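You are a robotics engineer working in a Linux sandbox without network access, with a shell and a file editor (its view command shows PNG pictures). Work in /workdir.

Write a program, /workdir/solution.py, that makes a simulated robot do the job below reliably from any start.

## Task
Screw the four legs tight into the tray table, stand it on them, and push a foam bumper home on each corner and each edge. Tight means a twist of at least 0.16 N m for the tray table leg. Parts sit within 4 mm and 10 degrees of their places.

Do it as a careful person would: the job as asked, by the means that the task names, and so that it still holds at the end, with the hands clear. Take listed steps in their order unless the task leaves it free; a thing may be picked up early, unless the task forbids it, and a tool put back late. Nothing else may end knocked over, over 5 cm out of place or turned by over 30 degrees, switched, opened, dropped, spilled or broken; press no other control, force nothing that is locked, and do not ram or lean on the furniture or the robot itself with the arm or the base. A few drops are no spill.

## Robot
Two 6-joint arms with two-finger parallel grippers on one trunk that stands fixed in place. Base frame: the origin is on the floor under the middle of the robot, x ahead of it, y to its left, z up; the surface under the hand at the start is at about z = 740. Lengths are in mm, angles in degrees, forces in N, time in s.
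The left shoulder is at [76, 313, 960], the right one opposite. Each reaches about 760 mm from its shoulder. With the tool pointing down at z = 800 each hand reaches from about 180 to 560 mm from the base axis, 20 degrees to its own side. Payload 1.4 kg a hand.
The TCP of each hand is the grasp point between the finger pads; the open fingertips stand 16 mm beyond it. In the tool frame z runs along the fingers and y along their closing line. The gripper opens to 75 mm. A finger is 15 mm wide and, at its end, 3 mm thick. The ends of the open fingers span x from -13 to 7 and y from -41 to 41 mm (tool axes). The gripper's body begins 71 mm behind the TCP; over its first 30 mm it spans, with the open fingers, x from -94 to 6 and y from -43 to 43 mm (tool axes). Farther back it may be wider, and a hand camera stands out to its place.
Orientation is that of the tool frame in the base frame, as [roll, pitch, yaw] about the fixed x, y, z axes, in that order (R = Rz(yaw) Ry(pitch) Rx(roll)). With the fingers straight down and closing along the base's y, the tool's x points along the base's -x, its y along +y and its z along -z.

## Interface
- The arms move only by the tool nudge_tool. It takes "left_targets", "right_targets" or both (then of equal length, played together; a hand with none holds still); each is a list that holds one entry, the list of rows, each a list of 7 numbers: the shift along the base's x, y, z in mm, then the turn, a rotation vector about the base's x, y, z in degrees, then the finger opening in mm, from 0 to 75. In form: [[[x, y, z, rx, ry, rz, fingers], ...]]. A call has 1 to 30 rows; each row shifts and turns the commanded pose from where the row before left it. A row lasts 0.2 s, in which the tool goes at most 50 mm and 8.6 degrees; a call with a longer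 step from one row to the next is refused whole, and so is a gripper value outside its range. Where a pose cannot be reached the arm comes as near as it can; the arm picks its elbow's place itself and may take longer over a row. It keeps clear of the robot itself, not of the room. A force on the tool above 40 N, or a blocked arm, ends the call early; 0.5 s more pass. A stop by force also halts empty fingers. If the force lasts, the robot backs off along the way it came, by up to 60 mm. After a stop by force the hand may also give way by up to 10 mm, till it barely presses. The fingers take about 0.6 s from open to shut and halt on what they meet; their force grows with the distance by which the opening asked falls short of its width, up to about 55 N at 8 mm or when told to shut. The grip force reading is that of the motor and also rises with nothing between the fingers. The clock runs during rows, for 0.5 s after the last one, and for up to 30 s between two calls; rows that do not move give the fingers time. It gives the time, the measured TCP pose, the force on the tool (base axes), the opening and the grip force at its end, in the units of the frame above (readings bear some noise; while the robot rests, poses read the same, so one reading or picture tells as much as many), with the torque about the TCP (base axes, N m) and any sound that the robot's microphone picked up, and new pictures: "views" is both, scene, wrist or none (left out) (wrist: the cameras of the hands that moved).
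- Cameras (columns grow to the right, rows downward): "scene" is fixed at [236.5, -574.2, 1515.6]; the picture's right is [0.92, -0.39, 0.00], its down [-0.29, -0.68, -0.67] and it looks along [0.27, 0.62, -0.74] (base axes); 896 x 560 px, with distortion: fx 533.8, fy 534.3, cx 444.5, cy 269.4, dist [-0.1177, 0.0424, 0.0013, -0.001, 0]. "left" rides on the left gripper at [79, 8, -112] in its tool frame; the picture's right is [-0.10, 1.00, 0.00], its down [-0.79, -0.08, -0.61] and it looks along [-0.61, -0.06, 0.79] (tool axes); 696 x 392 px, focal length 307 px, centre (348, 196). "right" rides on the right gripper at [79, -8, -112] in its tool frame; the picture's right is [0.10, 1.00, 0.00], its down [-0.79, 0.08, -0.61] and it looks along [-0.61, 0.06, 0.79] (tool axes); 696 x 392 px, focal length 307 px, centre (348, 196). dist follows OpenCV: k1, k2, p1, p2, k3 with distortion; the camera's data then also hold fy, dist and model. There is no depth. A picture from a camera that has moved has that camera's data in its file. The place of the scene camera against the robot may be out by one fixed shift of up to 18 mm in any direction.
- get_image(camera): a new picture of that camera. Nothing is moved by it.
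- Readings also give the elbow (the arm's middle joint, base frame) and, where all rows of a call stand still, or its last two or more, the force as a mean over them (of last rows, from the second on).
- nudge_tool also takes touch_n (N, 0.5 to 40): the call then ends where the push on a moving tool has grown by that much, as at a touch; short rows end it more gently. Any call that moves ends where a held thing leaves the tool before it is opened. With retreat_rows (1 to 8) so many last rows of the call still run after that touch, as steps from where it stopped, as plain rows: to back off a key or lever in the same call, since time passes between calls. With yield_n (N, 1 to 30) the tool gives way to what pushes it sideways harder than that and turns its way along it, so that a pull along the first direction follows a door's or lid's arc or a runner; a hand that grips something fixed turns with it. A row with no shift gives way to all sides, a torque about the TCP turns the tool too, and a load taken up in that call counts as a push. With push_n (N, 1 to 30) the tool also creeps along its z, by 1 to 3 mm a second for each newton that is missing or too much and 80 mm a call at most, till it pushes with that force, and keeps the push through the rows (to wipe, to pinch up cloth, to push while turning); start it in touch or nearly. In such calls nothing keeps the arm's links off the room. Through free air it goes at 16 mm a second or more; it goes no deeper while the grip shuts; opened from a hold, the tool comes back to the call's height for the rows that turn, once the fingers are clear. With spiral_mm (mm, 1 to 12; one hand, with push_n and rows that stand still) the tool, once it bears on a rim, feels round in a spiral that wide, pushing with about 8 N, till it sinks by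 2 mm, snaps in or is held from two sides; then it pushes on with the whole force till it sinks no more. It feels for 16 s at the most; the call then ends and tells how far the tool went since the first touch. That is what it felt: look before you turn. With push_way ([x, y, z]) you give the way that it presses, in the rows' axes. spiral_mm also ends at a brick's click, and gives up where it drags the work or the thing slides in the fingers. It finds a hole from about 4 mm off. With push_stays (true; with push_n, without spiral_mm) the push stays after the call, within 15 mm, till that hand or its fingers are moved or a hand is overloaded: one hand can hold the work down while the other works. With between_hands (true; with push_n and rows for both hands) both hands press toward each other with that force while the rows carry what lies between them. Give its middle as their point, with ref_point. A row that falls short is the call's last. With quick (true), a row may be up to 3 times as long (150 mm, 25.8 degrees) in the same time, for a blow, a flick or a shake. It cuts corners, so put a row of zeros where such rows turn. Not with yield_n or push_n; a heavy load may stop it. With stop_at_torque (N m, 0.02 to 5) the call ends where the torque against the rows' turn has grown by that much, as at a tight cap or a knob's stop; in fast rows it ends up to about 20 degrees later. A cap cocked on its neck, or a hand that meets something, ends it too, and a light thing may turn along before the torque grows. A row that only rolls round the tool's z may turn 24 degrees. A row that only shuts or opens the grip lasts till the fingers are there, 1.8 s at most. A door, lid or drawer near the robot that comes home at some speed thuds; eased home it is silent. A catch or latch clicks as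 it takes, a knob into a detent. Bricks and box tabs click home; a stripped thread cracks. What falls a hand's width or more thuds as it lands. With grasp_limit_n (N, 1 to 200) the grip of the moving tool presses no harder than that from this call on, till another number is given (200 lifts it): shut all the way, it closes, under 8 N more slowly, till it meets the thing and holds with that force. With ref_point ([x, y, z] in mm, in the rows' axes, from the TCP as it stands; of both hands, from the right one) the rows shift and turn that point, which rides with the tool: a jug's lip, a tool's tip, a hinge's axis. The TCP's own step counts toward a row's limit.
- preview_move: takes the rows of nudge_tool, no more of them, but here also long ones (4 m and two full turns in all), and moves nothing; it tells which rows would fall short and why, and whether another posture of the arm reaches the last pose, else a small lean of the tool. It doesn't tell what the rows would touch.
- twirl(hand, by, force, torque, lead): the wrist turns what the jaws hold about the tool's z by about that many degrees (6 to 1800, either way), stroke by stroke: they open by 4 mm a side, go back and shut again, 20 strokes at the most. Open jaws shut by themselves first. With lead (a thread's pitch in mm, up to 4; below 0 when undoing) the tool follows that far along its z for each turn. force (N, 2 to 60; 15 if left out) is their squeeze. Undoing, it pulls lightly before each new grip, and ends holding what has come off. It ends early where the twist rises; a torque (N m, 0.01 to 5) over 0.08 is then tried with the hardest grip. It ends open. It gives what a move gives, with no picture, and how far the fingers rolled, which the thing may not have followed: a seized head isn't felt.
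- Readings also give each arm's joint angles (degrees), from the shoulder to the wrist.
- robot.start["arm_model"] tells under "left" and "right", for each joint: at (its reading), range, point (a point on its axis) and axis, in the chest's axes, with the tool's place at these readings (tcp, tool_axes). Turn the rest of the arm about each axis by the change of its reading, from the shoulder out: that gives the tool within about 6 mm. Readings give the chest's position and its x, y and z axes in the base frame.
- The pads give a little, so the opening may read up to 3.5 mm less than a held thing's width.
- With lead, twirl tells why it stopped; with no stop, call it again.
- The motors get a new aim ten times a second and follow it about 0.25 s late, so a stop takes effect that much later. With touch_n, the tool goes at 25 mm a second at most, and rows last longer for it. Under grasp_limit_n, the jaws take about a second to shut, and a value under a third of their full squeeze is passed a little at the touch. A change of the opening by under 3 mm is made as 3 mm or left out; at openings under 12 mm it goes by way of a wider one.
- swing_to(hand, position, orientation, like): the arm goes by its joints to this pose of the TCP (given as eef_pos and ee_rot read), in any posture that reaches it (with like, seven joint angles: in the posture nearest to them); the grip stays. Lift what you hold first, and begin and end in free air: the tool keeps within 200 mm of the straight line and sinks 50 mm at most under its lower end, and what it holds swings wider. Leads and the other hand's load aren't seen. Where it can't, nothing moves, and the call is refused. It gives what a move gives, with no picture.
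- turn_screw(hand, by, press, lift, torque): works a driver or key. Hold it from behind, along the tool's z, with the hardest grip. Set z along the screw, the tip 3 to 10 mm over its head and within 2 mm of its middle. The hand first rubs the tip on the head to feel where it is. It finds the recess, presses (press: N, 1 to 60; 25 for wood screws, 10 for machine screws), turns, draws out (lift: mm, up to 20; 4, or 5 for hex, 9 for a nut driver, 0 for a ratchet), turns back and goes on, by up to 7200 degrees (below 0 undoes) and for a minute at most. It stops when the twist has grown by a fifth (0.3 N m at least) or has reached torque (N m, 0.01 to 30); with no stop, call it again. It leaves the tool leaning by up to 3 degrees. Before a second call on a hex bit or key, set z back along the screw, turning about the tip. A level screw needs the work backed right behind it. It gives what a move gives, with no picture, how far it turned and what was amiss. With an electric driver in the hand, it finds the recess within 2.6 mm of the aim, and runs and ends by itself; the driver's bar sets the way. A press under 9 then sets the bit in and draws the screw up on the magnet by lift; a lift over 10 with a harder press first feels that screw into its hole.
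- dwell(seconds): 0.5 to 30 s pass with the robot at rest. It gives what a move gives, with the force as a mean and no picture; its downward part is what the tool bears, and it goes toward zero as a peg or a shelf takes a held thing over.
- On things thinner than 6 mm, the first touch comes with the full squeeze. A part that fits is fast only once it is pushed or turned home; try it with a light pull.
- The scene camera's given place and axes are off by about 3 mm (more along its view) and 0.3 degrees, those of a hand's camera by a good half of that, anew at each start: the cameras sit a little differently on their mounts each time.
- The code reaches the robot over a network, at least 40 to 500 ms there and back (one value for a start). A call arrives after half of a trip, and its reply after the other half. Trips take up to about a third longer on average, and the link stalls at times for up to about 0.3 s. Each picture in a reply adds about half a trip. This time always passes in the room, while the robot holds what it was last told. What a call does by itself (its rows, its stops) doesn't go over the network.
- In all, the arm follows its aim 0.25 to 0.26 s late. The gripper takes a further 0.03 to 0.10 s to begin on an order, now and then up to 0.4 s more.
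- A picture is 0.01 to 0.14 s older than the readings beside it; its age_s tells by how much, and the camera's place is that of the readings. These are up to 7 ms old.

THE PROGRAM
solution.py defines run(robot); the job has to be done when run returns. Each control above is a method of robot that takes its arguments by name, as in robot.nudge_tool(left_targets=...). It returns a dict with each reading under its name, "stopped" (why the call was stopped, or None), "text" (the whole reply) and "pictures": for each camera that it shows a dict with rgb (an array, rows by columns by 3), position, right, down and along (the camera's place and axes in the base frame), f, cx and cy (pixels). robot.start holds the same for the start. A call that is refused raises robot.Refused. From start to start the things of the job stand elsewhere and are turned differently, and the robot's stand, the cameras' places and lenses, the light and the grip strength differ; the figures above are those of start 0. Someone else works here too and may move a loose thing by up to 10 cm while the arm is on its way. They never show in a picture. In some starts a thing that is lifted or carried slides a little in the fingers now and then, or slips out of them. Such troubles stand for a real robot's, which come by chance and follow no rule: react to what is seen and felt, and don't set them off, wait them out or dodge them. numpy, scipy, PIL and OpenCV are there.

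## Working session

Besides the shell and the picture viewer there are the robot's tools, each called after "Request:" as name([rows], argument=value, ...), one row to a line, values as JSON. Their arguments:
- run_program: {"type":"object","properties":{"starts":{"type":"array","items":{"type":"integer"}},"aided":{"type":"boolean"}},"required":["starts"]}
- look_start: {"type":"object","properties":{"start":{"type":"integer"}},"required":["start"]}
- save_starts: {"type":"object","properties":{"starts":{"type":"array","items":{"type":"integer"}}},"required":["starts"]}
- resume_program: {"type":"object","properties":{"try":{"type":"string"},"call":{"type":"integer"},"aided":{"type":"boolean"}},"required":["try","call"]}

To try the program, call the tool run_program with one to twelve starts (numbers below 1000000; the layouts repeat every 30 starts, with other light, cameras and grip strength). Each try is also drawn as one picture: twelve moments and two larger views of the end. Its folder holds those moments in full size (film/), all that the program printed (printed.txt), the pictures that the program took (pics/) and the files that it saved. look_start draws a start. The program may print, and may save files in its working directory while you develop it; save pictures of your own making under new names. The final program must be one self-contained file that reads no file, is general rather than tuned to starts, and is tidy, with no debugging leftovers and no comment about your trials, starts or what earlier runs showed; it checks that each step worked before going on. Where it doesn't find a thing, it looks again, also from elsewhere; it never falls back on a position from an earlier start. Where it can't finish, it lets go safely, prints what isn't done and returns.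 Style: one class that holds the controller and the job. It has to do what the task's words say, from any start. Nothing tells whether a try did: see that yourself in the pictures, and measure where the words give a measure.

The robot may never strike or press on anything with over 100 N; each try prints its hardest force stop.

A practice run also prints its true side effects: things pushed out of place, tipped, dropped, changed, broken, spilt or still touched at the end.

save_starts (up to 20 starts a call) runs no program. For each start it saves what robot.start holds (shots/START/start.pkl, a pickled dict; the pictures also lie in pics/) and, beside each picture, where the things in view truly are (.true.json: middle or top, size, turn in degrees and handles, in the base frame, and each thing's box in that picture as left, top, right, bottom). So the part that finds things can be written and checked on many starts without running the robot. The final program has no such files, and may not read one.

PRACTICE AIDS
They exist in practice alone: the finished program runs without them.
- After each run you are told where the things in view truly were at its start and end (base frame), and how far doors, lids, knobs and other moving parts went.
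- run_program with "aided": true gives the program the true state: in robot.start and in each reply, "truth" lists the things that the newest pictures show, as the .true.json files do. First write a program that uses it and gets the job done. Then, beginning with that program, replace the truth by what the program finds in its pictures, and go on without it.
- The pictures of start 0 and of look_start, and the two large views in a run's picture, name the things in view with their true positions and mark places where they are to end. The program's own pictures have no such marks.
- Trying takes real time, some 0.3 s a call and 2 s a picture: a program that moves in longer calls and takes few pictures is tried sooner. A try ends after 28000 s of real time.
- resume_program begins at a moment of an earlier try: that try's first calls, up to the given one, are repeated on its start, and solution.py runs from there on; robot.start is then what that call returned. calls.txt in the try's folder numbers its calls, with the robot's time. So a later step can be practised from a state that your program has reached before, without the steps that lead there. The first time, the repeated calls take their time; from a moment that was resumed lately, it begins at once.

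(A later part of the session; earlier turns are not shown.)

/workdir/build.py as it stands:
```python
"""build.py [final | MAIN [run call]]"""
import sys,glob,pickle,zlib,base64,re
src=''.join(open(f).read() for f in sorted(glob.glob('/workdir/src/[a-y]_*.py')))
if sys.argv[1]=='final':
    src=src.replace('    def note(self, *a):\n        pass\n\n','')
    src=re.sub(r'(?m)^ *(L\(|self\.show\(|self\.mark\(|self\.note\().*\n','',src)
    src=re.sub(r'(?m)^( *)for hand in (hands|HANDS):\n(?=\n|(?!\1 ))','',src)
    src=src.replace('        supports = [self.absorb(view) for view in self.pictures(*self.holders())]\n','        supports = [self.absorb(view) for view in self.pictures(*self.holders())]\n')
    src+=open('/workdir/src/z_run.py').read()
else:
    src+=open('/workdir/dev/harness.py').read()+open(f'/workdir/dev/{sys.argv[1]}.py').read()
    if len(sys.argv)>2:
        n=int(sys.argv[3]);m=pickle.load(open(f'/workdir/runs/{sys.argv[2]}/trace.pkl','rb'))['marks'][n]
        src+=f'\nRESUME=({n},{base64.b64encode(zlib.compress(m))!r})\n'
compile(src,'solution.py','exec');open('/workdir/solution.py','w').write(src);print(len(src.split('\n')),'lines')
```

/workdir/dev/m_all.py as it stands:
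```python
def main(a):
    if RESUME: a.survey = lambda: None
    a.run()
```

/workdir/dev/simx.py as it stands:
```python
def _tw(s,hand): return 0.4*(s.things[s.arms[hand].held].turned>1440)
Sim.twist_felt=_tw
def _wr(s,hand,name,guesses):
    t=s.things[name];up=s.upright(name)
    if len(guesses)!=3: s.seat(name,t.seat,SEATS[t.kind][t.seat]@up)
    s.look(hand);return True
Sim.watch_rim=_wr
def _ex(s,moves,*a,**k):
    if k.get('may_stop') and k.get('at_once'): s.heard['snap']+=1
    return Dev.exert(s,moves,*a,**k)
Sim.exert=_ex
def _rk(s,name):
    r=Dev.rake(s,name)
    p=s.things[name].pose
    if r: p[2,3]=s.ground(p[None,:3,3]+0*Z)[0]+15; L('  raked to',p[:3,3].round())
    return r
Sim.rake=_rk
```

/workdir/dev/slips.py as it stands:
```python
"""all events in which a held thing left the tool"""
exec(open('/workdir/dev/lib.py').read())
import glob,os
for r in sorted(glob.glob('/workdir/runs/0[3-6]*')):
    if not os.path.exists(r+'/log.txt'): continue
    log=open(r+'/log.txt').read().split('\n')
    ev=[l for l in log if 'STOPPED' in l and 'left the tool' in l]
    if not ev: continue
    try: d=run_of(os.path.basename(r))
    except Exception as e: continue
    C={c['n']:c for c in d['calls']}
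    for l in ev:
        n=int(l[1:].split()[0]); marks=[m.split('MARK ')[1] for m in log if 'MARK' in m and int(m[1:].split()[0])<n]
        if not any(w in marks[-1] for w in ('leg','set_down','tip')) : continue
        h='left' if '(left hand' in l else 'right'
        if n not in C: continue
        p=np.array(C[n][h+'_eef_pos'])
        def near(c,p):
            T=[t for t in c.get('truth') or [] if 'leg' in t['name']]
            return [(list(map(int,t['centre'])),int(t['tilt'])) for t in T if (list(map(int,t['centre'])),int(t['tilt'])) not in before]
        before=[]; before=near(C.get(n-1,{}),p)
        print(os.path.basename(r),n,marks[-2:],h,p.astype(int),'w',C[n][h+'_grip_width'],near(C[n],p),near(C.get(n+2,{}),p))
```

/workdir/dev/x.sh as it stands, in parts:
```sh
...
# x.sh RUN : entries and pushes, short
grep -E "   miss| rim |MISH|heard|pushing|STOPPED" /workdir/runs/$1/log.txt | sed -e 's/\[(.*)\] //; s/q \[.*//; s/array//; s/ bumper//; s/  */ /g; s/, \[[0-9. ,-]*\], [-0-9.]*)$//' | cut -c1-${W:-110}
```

Request:
run_program(starts=[87,88,77,85], aided=true)

```text
start 87: the program ran to its end; ended at 1083 s after 394 calls; force stops 0; side effects: none; picture: runs/067_start87/film.png
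truly, at the start (base frame, mm): tray table top middle [460.0, 60.0, 760.0], turned -90.0 degrees; tray table leg middle [641.0, 461.0, 760.0], turned 79.0 degrees; tray table leg middle [566.0, 469.0, 761.0], turned -52.0 degrees; tray table leg middle [555.0, 295.0, 762.0], turned -179.0 degrees; tray table leg middle [633.0, 100.0, 761.0], turned 27.0 degrees; corner bumper middle [421.0, 294.0, 762.0], turned 45.0 degrees; corner bumper middle [421.0, 394.0, 762.0], turned 45.0 degrees; corner bumper middle [331.0, 294.0, 762.0], turned 45.0 degrees; corner bumper middle [331.0, 394.0, 762.0], turned 45.0 degrees; long edge bumper middle [460.0, -161.0, 762.0], turned 0.0 degrees; short edge bumper middle [380.0, -286.0, 762.0], turned 0.0 degrees; long edge bumper middle [460.0, -223.0, 762.0], turned 0.0 degrees; short edge bumper middle [540.0, -286.0, 762.0], turned 0.0 degrees; work board middle [460.0, 60.0, 743.0], turned -90.0 degrees
truly, at the end (base frame, mm): tray table top middle [386.0, 68.0, 876.0], turned -89.0 degrees; tray table leg middle [316.0, 183.0, 811.0], turned 130.0 degrees; tray table leg middle [322.0, -51.0, 811.0], turned -5.0 degrees; tray table leg middle [456.0, -48.0, 811.0], turned 20.0 degrees; tray table leg middle [450.0, 186.0, 811.0], turned -172.0 degrees; corner bumper middle [422.0, 294.0, 762.0], turned 45.0 degrees; corner bumper middle [422.0, 394.0, 762.0], turned 45.0 degrees; corner bumper middle [332.0, 294.0, 762.0], turned 45.0 degrees; corner bumper middle [332.0, 394.0, 762.0], turned 45.0 degrees; long edge bumper middle [460.0, -161.0, 762.0], turned -1.0 degrees; short edge bumper middle [380.0, -285.0, 762.0], turned 0.0 degrees; long edge bumper middle [460.0, -222.0, 762.0], turned 0.0 degrees;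 short edge bumper middle [540.0, -285.0, 762.0], turned 0.0 degrees; work board middle [460.0, 60.0, 743.0], turned -90.0 degrees
next_step: a move was stopped: stopped in row 18 (left hand): the held thing left the tool; the commanded pose is now the measured one
next_step: a move was stopped: stopped in row 19 (right hand): the held thing left the tool; the commanded pose is now the measured one
next_step: a move was stopped: stopped in row 5 (left hand): the held thing left the tool; the commanded pose is now the measured one
calls 394 time 1082.8 cpu 82 wall 1253

start 88: the program ran to its end; ended at 960 s after 325 calls; force stops 0; side effects: none; picture: runs/067_start88/film.png
truly, at the start (base frame, mm): tray table top middle [360.0, 60.0, 760.0], turned -90.0 degrees; tray table leg middle [508.0, 444.0, 761.0], turned 108.0 degrees; tray table leg middle [411.0, 402.0, 761.0], turned 154.0 degrees; tray table leg middle [338.0, 480.0, 761.0], turned -5.0 degrees; tray table leg middle [551.0, 352.0, 759.0], turned -105.0 degrees; corner bumper middle [321.0, 294.0, 762.0], turned 45.0 degrees; corner bumper middle [321.0, 394.0, 762.0], turned 45.0 degrees; corner bumper middle [231.0, 294.0, 762.0], turned 45.0 degrees; corner bumper middle [231.0, 394.0, 762.0], turned 45.0 degrees; long edge bumper middle [360.0, -161.0, 762.0], turned 0.0 degrees; short edge bumper middle [280.0, -286.0, 762.0], turned 0.0 degrees; long edge bumper middle [360.0, -223.0, 762.0], turned 0.0 degrees; short edge bumper middle [440.0, -286.0, 762.0], turned 0.0 degrees; work board middle [360.0, 60.0, 743.0], turned -90.0 degrees
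truly, at the end (base frame, mm): tray table top middle [389.0, 75.0, 876.0], turned -87.0 degrees; tray table leg middle [328.0, -45.0, 811.0], turned -47.0 degrees; tray table leg middle [316.0, 188.0, 811.0], turned -150.0 degrees; corner bumper middle [322.0, 294.0, 762.0], turned 45.0 degrees; corner bumper middle [322.0, 394.0, 762.0], turned 45.0 degrees; corner bumper middle [232.0, 294.0, 762.0], turned 45.0 degrees; corner bumper middle [232.0, 394.0, 762.0], turned 45.0 degrees; long edge bumper middle [360.0, -161.0, 762.0], turned 0.0 degrees; short edge bumper middle [280.0, -285.0, 762.0], turned 0.0 degrees; long edge bumper middle [360.0, -223.0, 762.0], turned 0.0 degrees; short edge bumper middle [440.0, -286.0, 762.0], turned 0.0 degrees; work board middle [360.0, 60.0, 743.0], turned -90.0 degrees
calls 325 time 959.6 cpu 73 wall 1130

start 77: the program ran to its end; ended at 959 s after 325 calls; force stops 0; side effects: none; picture: runs/067_start77/film.png
truly, at the start (base frame, mm): tray table top middle [471.0, 25.0, 760.0], turned 9.0 degrees; tray table leg middle [753.0, 330.0, 756.0], turned -32.0 degrees; tray table leg middle [618.0, 298.0, 761.0], turned 67.0 degrees; tray table leg middle [527.0, 192.0, 762.0], turned -106.0 degrees; tray table leg middle [388.0, 192.0, 762.0], turned -87.0 degrees; corner bumper middle [421.0, 294.0, 762.0], turned 45.0 degrees; corner bumper middle [421.0, 394.0, 762.0], turned 45.0 degrees; corner bumper middle [331.0, 294.0, 762.0], turned 45.0 degrees; corner bumper middle [331.0, 394.0, 762.0], turned 45.0 degrees; long edge bumper middle [460.0, -161.0, 762.0], turned 0.0 degrees; short edge bumper middle [380.0, -286.0, 762.0], turned 0.0 degrees; long edge bumper middle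 [460.0, -223.0, 762.0], turned 0.0 degrees; short edge bumper middle [540.0, -286.0, 762.0], turned 0.0 degrees; work board middle [460.0, 60.0, 743.0], turned -90.0 degrees
truly, at the end (base frame, mm): tray table top middle [372.0, 74.0, 876.0], turned 89.0 degrees; tray table leg middle [440.0, 190.0, 811.0], turned 171.0 degrees; tray table leg middle [306.0, 192.0, 811.0], turned -132.0 degrees; tray table leg middle [303.0, -42.0, 811.0], turned -169.0 degrees; corner bumper middle [422.0, 294.0, 762.0], turned 45.0 degrees; corner bumper middle [422.0, 394.0, 762.0], turned 45.0 degrees; corner bumper middle [332.0, 294.0, 762.0], turned 45.0 degrees; corner bumper middle [332.0, 394.0, 762.0], turned 45.0 degrees; long edge bumper middle [460.0, -160.0, 762.0], turned 0.0 degrees; short edge bumper middle [380.0, -285.0, 762.0], turned 0.0 degrees; long edge bumper middle [460.0, -222.0, 762.0], turned 0.0 degrees; short edge bumper middle [540.0, -285.0, 762.0], turned 0.0 degrees; work board middle [461.0, 60.0, 743.0], turned -90.0 degrees
calls 325 time 958.5 cpu 68 wall 1114

start 85: the program ran to its end; ended at 1070 s after 381 calls; force stops 0; side effects: none; picture: runs/067_start85/film.png
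truly, at the start (base frame, mm): tray table top middle [460.0, 160.0, 760.0], turned -90.0 degrees; tray table leg middle [587.0, 557.0, 761.0], turned -58.0 degrees; tray table leg middle [658.0, 495.0, 756.0], turned -94.0 degrees; tray table leg middle [311.0, 179.0, 761.0], turned -21.0 degrees; tray table leg middle [678.0, 321.0, 755.0], turned 161.0 degrees; corner bumper middle [421.0, 394.0, 762.0], turned 45.0 degrees; corner bumper middle [421.0, 494.0, 762.0], turned 45.0 degrees; corner bumper middle [331.0, 394.0, 762.0], turned 45.0 degrees; corner bumper middle [331.0, 494.0, 762.0], turned 45.0 degrees; long edge bumper middle [460.0, -61.0, 762.0], turned 0.0 degrees; short edge bumper middle [380.0, -186.0, 762.0], turned 0.0 degrees; long edge bumper middle [460.0, -123.0, 762.0], turned 0.0 degrees; short edge bumper middle [540.0, -186.0, 762.0], turned 0.0 degrees; work board middle [460.0, 160.0, 743.0], turned -90.0 degrees
truly, at the end (base frame, mm): tray table top middle [376.0, 176.0, 876.0], turned -90.0 degrees; tray table leg middle [442.0, 58.0, 811.0], turned 10.0 degrees; tray table leg middle [308.0, 59.0, 811.0], turned 135.0 degrees; tray table leg middle [444.0, 292.0, 811.0], turned 102.0 degrees; tray table leg middle [310.0, 293.0, 811.0], turned -7.0 degrees; corner bumper middle [423.0, 394.0, 762.0], turned 45.0 degrees; corner bumper middle [423.0, 494.0, 762.0], turned 45.0 degrees; corner bumper middle [333.0, 394.0, 762.0], turned 45.0 degrees; corner bumper middle [333.0, 494.0, 762.0], turned 45.0 degrees; long edge bumper middle [462.0, -60.0, 762.0], turned 0.0 degrees; short edge bumper middle [382.0, -185.0, 762.0], turned 0.0 degrees; long edge bumper middle [462.0, -122.0, 762.0], turned 0.0 degrees; short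 edge bumper middle [542.0, -185.0, 762.0], turned 0.0 degrees; work board middle [462.0, 160.0, 743.0], turned -90.0 degrees
next_step: a move was stopped: stopped in row 5 (left hand): the held thing left the tool; the commanded pose is now the measured one
next_step: a move was stopped: stopped in row 6 (left hand): the held thing left the tool; the commanded pose is now the measured one
calls 381 time 1070.4 cpu 82 wall 1228
```

```bash
cd /workdir; export OMP_NUM_THREADS=1; for s in 87 88 77 85; do echo == $s; grep -E "SLID|MISHAP|STOPPED|hold \[.*,.*,|SOUND" runs/067_start$s/log.txt | sed -e 's/a move was stopped: //; s/; the commanded pose is now the measured one//; s/array//; s/  */ /g' | grep -v STOPPED | cut -c1-175; grep -c " bore " runs/067_start$s/log.txt; grep -c "MARK set_on_stud" runs/067_start$s/log.txt; done; python3 dev/slips.py 2>&1 | grep "^067" | cut -c1-220
```

```text
== 87
[46 147] MISHAP stopped in row 18 (left hand): the held thing left the tool ['stand_up', 'set_down', 'travel', 'follow', 'drive']
[75 210] MISHAP stopped in row 19 (right hand): the held thing left the tool ['stand_up', 'set_down', 'travel', 'follow', 'drive']
[264 751] MISHAP stopped in row 5 (left hand): the held thing left the tool ['stand_up', 'set_down', 'travel', 'follow', 'drive']
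[371 1032] SLID start [381.6 77.7] -1.6 ([382.0, 73.0, 876.0], -91.0, 180) ([460.0, 60.0, 743.0], -90.0, 0)
[371 1032] SLIDE plan 1.11108550210962 [405.1 37.7]
[383 1058] SLID 0 [403.2 39.6] 13.1 ([403.0, 35.0, 876.0], -77.0, 180) ([460.0, 60.0, 743.0], -90.0, 0)
[383 1058] SLIDE plan 0.9680786892888673 [389. 79.6]
[394 1083] SLID 1 [386.2 71.8] 1.1 ([386.0, 68.0, 876.0], -89.0, 180) ([460.0, 60.0, 743.0], -90.0, 0)
20
4
== 88
[129 392] hold [132, 17, 17, -106, 17, -32, -152, -59, -145, -221]
[301 905] SLID start [376.4 100.6] 1.9 ([377.0, 90.0, 876.0], -88.0, 180) ([360.0, 60.0, 743.0], -90.0, 0)
[301 905] SLIDE plan 1.001172760856003 [400.5 60.6]
[313 932] SLID 0 [397.1 59.9] 17.5 ([398.0, 50.0, 876.0], -72.0, 180) ([360.0, 60.0, 743.0], -90.0, 0)
[313 932] SLIDE plan 1.276648536376586 [384.4 89.9]
[325 960] SLID 1 [387.7 84. ] 2.7 ([389.0, 75.0, 876.0], -87.0, 180) ([360.0, 60.0, 743.0], -90.0, 0)
18
4
== 77
[179 535] hold [71, -24, -38, -8, -52, -25, -150, -104, -183, -213]
[303 904] SLID start [379.1 71.1] -1.1 ([377.0, 70.0, 876.0], 89.0, 180) ([460.0, 60.0, 743.0], -90.0, 0)
[303 904] SLIDE plan 1.1698447821074365 [408.5 31.1]
[314 933] SLID 0 [402.6 32.8] 16.6 ([400.0, 29.0, 876.0], 107.0, 180) ([461.0, 60.0, 743.0], -90.0, 0)
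[314 933] SLIDE plan 1.0499129619907546 [384.5 82.8]
[325 958] SLID 1 [373.7 76.3] -1.3 ([372.0, 74.0, 876.0], 89.0, 180) ([461.0, 60.0, 743.0], -90.0, 0)
19
4
== 85
[44 138] MISHAP stopped in row 5 (left hand): the held thing left the tool ['next_leg_step', 'stand_up', 'pick_up', 'glide', 'drive']
[61 170] MISHAP stopped in row 6 (left hand): the held thing left the tool ['next_leg_step', 'stand_up', 'pick_up', 'glide', 'drive']
[357 1014] SLID start [387.5 186.3] -1.0 ([390.0, 181.0, 876.0], -90.0, 180) ([461.0, 160.0, 743.0], -90.0, 0)
[357 1014] SLIDE plan 1.2885831229050773 [410.7 146.3]
[369 1041] SLID 0 [402.8 140.9] 17.5 ([406.0, 138.0, 876.0], -72.0, 180) ([462.0, 160.0, 743.0], -90.0, 0)
[369 1041] SLIDE plan 1.4691836827701859 [370.7 180.9]
[381 1070] SLID 1 [372.3 182. ] -0.9 ([376.0, 176.0, 876.0], -90.0, 180) ([462.0, 160.0, 743.0], -90.0, 0)
21
4
067_start85 42 ['stand_up leg 2 left', 'pick_up left leg 2 30'] left [293 137 799] w 0.0 [([306, 184, 762], 91)] [([306, 184, 762], 91)]
067_start85 59 ['stand_up leg 2 left', 'pick_up left leg 2 30'] left [294 163 800] w 0.0 [([301, 188, 762], 91)] [([301, 188, 762], 91)]
067_start87 44 ['pick_up left leg 2 30', 'set_down left'] left [445 -80 865] w 0.0 [([479, -98, 825], 19)] [([550, -131, 761], 91)]
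067_start87 73 ['pick_up right leg 2 30', 'set_down right'] right [400  39 815] w 0.0 [([462, 52, 774], 91)] [([468, 64, 774], 91)]
067_start87 262 ['pick_up left leg 4 30', 'set_down left'] left [592 428 834] w 0.0 [([612, 452, 761], 91)] [([612, 452, 761], 91)]
```

```bash
cd /workdir; python3 build.py final; python3 -m py_compile solution.py && echo compiled; wc solution.py; awk 'length>120' solution.py | wc -l; tail -30 solution.py; grep -n "truth\|self.show\|self.mark\|self.note\| L(" solution.py | head -20
```

```text
3003 lines
compiled
  3002  19428 166743 solution.py
8
            return True
        except (RuntimeError, self.robot.Refused) as mishap:
            print(f"{action.__name__}: {mishap}")
            return False

    def run(self):
        """Works step by step till all is done, or till too many steps have brought nothing."""
        patience = PATIENCE if self.attempt(self.survey) else 0
        while patience > 0 and self.left_to_do():
            before = len(self.left_to_do())
            patience -= 1
            if not self.attempt(self.next_step):
                patience -= 2
                self.attempt(self.let_go) or self.attempt(self.let_go)
                self.is_shaken = True
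            self.heed_pops()
            if len(self.left_to_do()) < min(before, self.least_left):
                patience, self.least_left = PATIENCE, len(self.left_to_do())
        if "tray" in self.things:
            self.attempt(self.let_go)
            self.attempt(self.withdraw)
        print("Not done: " + "; ".join(self.left_to_do()) if self.left_to_do() else "The table is assembled.")

    def withdraw(self):
        for hand in HANDS:
            self.park(hand)


def run(robot):
    Assembler(robot).run()
```

```bash
cd /workdir; grep -rIl "13:58" --include=*.txt --include=*.md . 2>/dev/null | head; awk 'length>120 {print NR": "$0}' solution.py; python3 -m pyflakes solution.py 2>&1 | head; cat build.py; sed -n 1,40p dev/sim.py; grep -n "truth" dev/harness.py dev/m_all.py
```

```text
723:     stays out, so that there is room for the inner finger.  An edge bumper's end goes on just short of the corner bumper and then slides
779:     costs = (np.maximum(overhang, -10 - overhang).clip(0) / 20) ** 2 + (side / (16 if opening else 30)) ** 2 + (turn / 35) ** 2
1547:         return np.concatenate([self.spheres_now(hand)[SPARSE], arm_spheres(chain(hand, arm.command), arm.width)[SPARSE]])
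2594:         ways = seat @ np.array([lying @ shift(*up * Z - 8 * line.inward) for up in (35, 0)] + [line.goal]) @ touches[:, None]
2604:             hold = self.plan_hold(hand, name, np.concatenate([earlier, ways[i]]), pushes[i], carry(seat @ lying, on_rim))
2677:         """A hand's own camera judges the height of what it holds badly; one that suits the views far better is taken."""
2748:                   @ spin(2, heading(lying[:3, 0])) @ self.upright(name), (3, 3, 0.3, 0.7, 0.7, 3 if name in CORNERS else 1.5))
2883:             places = sorted(self.free_seats(kind), key=lambda index: -self.seat_frame(kind, index)[0, 3]) if loose else []
python3.13: No module named pyflakes
"""build.py [final | MAIN [run call]]"""
import sys,glob,pickle,zlib,base64,re
src=''.join(open(f).read() for f in sorted(glob.glob('/workdir/src/[a-y]_*.py')))
if sys.argv[1]=='final':
    src=src.replace('    def note(self, *a):\n        pass\n\n','')
    src=re.sub(r'(?m)^ *(L\(|self\.show\(|self\.mark\(|self\.note\().*\n','',src)
    src=re.sub(r'(?m)^( *)for hand in (hands|HANDS):\n(?=\n|(?!\1 ))','',src)
    src=src.replace('        supports = [self.absorb(view) for view in self.pictures(*self.holders())]\n','        supports = [self.absorb(view) for view in self.pictures(*self.holders())]\n')
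    src+=open('/workdir/src/z_run.py').read()
else:
    src+=open('/workdir/dev/harness.py').read()+open(f'/workdir/dev/{sys.argv[1]}.py').read()
    if len(sys.argv)>2:
        n=int(sys.argv[3]);m=pickle.load(open(f'/workdir/runs/{sys.argv[2]}/trace.pkl','rb'))['marks'][n]
        src+=f'\nRESUME=({n},{base64.b64encode(zlib.compress(m))!r})\n'
compile(src,'solution.py','exec');open('/workdir/solution.py','w').write(src);print(len(src.split('\n')),'lines')
"""sim.py MAIN state...   (state: start number of /tmp/sv, or run:call) kinematic dry run without pictures"""
exec(open('/workdir/dev/lib.py').read())
VERB='-v' in sys.argv
import collections
class Fake:
    class Refused(Exception): pass
    def __init__(s,a): s.a=a
    def __getattr__(s,name):
        def call(**k):
            _REC.n+=1;_REC.t+=.6;d=collections.defaultdict(lambda:[0,0,0]);d['stopped']=None;d['text']=''
            if _REC.n>3000: raise SystemExit('too many calls')
            for h in HANDS:
                arm=s.a.arms[h];d[h+'_joint angles']=to_readings(h,arm.aim);d[h+'_grip_width']=max(arm.opening,s.a.fake_width.get(h,0) if arm.opening<1 else 0)
                for r in k.get(h+'_targets',[[]])[0]: assert max(length(np.array(r[:3]))/50,length(np.array(r[3:6]))/8.6)<=(3 if k.get('quick') else 1),r
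            _REC.t+=.2*max(len(k.get(h+'_targets',[[]])[0]) for h in HANDS)
            return d
        return call
class Sim(Dev):
    def look(s,hand):
        s.pics+=1;_REC.n+=1;_REC.t+=1.1
        return {n:SimpleNamespace(pixels=300,share=1,worst=1) for n in s.things}
    def pictures(s,*hands):
        s.pics+=len(hands);_REC.n+=1;_REC.t+=1.1;return list(hands)
    def absorb(s,view): return {n:SimpleNamespace(pixels=300,share=1,worst=1) for n in s.things}
    def survey(s): pass
    def clasp(s,hand,name,width,*a,**k):
        s.fake_width[hand]=width-1;return super().clasp(hand,name,width,*a,**k)
    def check_slot(s,name): s.things[name].is_clear=True
    def learn_friction(s,*a): pass
def sim_state(x):
    a=Sim.__new__(Sim);a.views=[];a.trace=[];a.marks={}
    if ':' in x: r,n=x.split(':');_load(a,pickle.loads(run_of(r)['marks'][int(n)]))
    else: _load(a,pickle.load(open(f'/workdir/dev/sv/sv{x}.pkl','rb')))
    a.robot=Fake(a);a.pics=0;a.fake_width={h:x.width for h,x in a.arms.items() if x.held}
    for arm in a.arms.values(): arm.size=(392,696);arm.focal=307;arm.centre=np.array([347.5,195.5])
    return a
_REC=SimpleNamespace(n=0,t=0,truth=None)
if os.path.exists('/workdir/dev/simx.py'): exec(open('/workdir/dev/simx.py').read())
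if __name__=='__main__' and sys.argv[0].endswith('sim.py'):
    exec(open(f'/workdir/dev/{sys.argv[1]}.py').read())
dev/harness.py:11:        s.r = robot; s.n = n; s.t = 0; s.Refused = robot.Refused; s.start = robot.start; s.calls = []; s.truth = None; s.t0 = _time.time()
dev/harness.py:19:            if d.get('pictures'): s.truth = d.get('truth')
dev/harness.py:45:        if not _REC.truth: return out
dev/harness.py:47:            k = s.things[n].kind; T = [t for t in _REC.truth if t['name'] == _NAMES.get(k)]
dev/harness.py:49:                B = [t for t in _REC.truth if 'board' in t['name']]; c = _centre(k, s.place(n))
dev/harness.py:76:        r = super().twist_felt(hand); L('  twist', r, 'lag', s.arms[hand].lag, s.truth_near(s.place(hand)[:3, 3])); return r
dev/harness.py:78:        r = super().bore(name, index); L('  bore', r, s.truth_near(s.place(name)[:3, 3])); return r
dev/harness.py:79:    def truth_near(s, p, word='leg'):
dev/harness.py:80:        T = [t for t in getattr(s, 'reply', {}).get('truth') or [] if isinstance(t, dict) and word in t['name']]
dev/harness.py:83:        kind = s.things[name].kind; b = s.truth_near(s.place(name)[:3, 3], _NAMES[kind]); t = s.truth_near(s.place(name)[:3, 3], 'top')
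```

```bash
cd /workdir; grep -rIl -E "13:58|you have until|You have until|deadline" . /tmp/bash_jobs.* 2>/dev/null | head; ls; ls runs/067_start87 | head -20; grep -n "stays out, so that" -B2 -A3 src/*.py; grep -n -E "^.{121,}$" src/*.py | cut -c1-60
```

```text
__pycache__
build.py
dev
k0.py
lg.sh
maps.py
pics
runs
shots
solution.py
src
start0
summ.py
calls.txt
film
film.png
log.txt
pics
printed.txt
solution.py
trace.pkl
src/c_clearance.py-94-    Tilted, the part of the slot that is farthest from the fingers slides down the rim till its upper
src/c_clearance.py-95-    lip lands on the top, and is then pressed on and lifted, which frees it if it binds.  The held part
src/c_clearance.py:96:    stays out, so that there is room for the inner finger.  An edge bumper's end goes on just short of the corner bumper and then slides
src/c_clearance.py-97-    up to it.  The ways and their forces are in the frame of the bumper's place.
src/c_clearance.py-98-    """
src/c_clearance.py-99-    is_corner, half = kind == "corner bumper", SHAPES[kind].solids[0].half[0]
src/c_clearance.py:96:    stays out, so that there is room f
src/c_clearance.py:152:    costs = (np.maximum(overhang, -10
src/e_motion.py:257:        return np.concatenate([self.sphe
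src/h_turn.py:23:            L("   miss", self.arms[hand].ai
src/h_turn.py:31:        L("   table", self.place("tray")[:3
src/i_bumpers.py:103:        ways = seat @ np.array([lying @
src/i_bumpers.py:113:            hold = self.plan_hold(hand,
src/i_bumpers.py:187:        """A hand's own camera judges t
src/i_bumpers.py:262:                  @ spin(2, heading(lyi
src/i_bumpers.py:285:        L("   rim", [(int(r[0]), round(
src/i_bumpers.py:399:            places = sorted(self.free_s
```

Request:
look_start(start=87)

```text
time: 0.0
left_eef_pos: [239.0, 486.2, 959.3]
left_ee_rot: [-179.9, -1.3, -179.3]
left_ft_force: [0.5, 0.4, 0.8]
left_ft_torque: [-0.05, -0.01, 0.02]
left_grip_width: 75.2
left_finger_force: 0.2
left_joint angles: [-39.6, 5.3, 0.0, 104.0, 71.8, 90.7, -38.8]
left_elbow: [93.7, 328.0, 1223.0]
right_eef_pos: [312.3, -112.0, 984.3]
right_ee_rot: [179.2, -0.2, -179.1]
right_ft_force: [0.4, -0.5, 0.2]
right_ft_torque: [-0.03, -0.01, 0.03]
right_grip_width: 75.2
right_finger_force: 0.1
right_joint angles: [32.1, 17.2, 0.0, 83.8, 78.7, 89.2, 31.2]
right_elbow: [143.0, -248.0, 1212.0]
chest position: [-0.3, 0.0, 959.8]
chest axes: [[1.0, 0.0, 0.0], [0.0, 1.0, 0.0], [0.0, 0.0, 1.0]]
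pictures: runs/068_start87/pics/000_scene.png, runs/068_start87/pics/000_right.png, runs/068_start87/pics/000_left.png
```

```bash
cd /workdir; cp solution.py dev/final_0751.py; python3 build.py m_all; cat dev/m_all.py
```

```text
3156 lines
def main(a):
    if RESUME: a.survey = lambda: None
    a.run()
```

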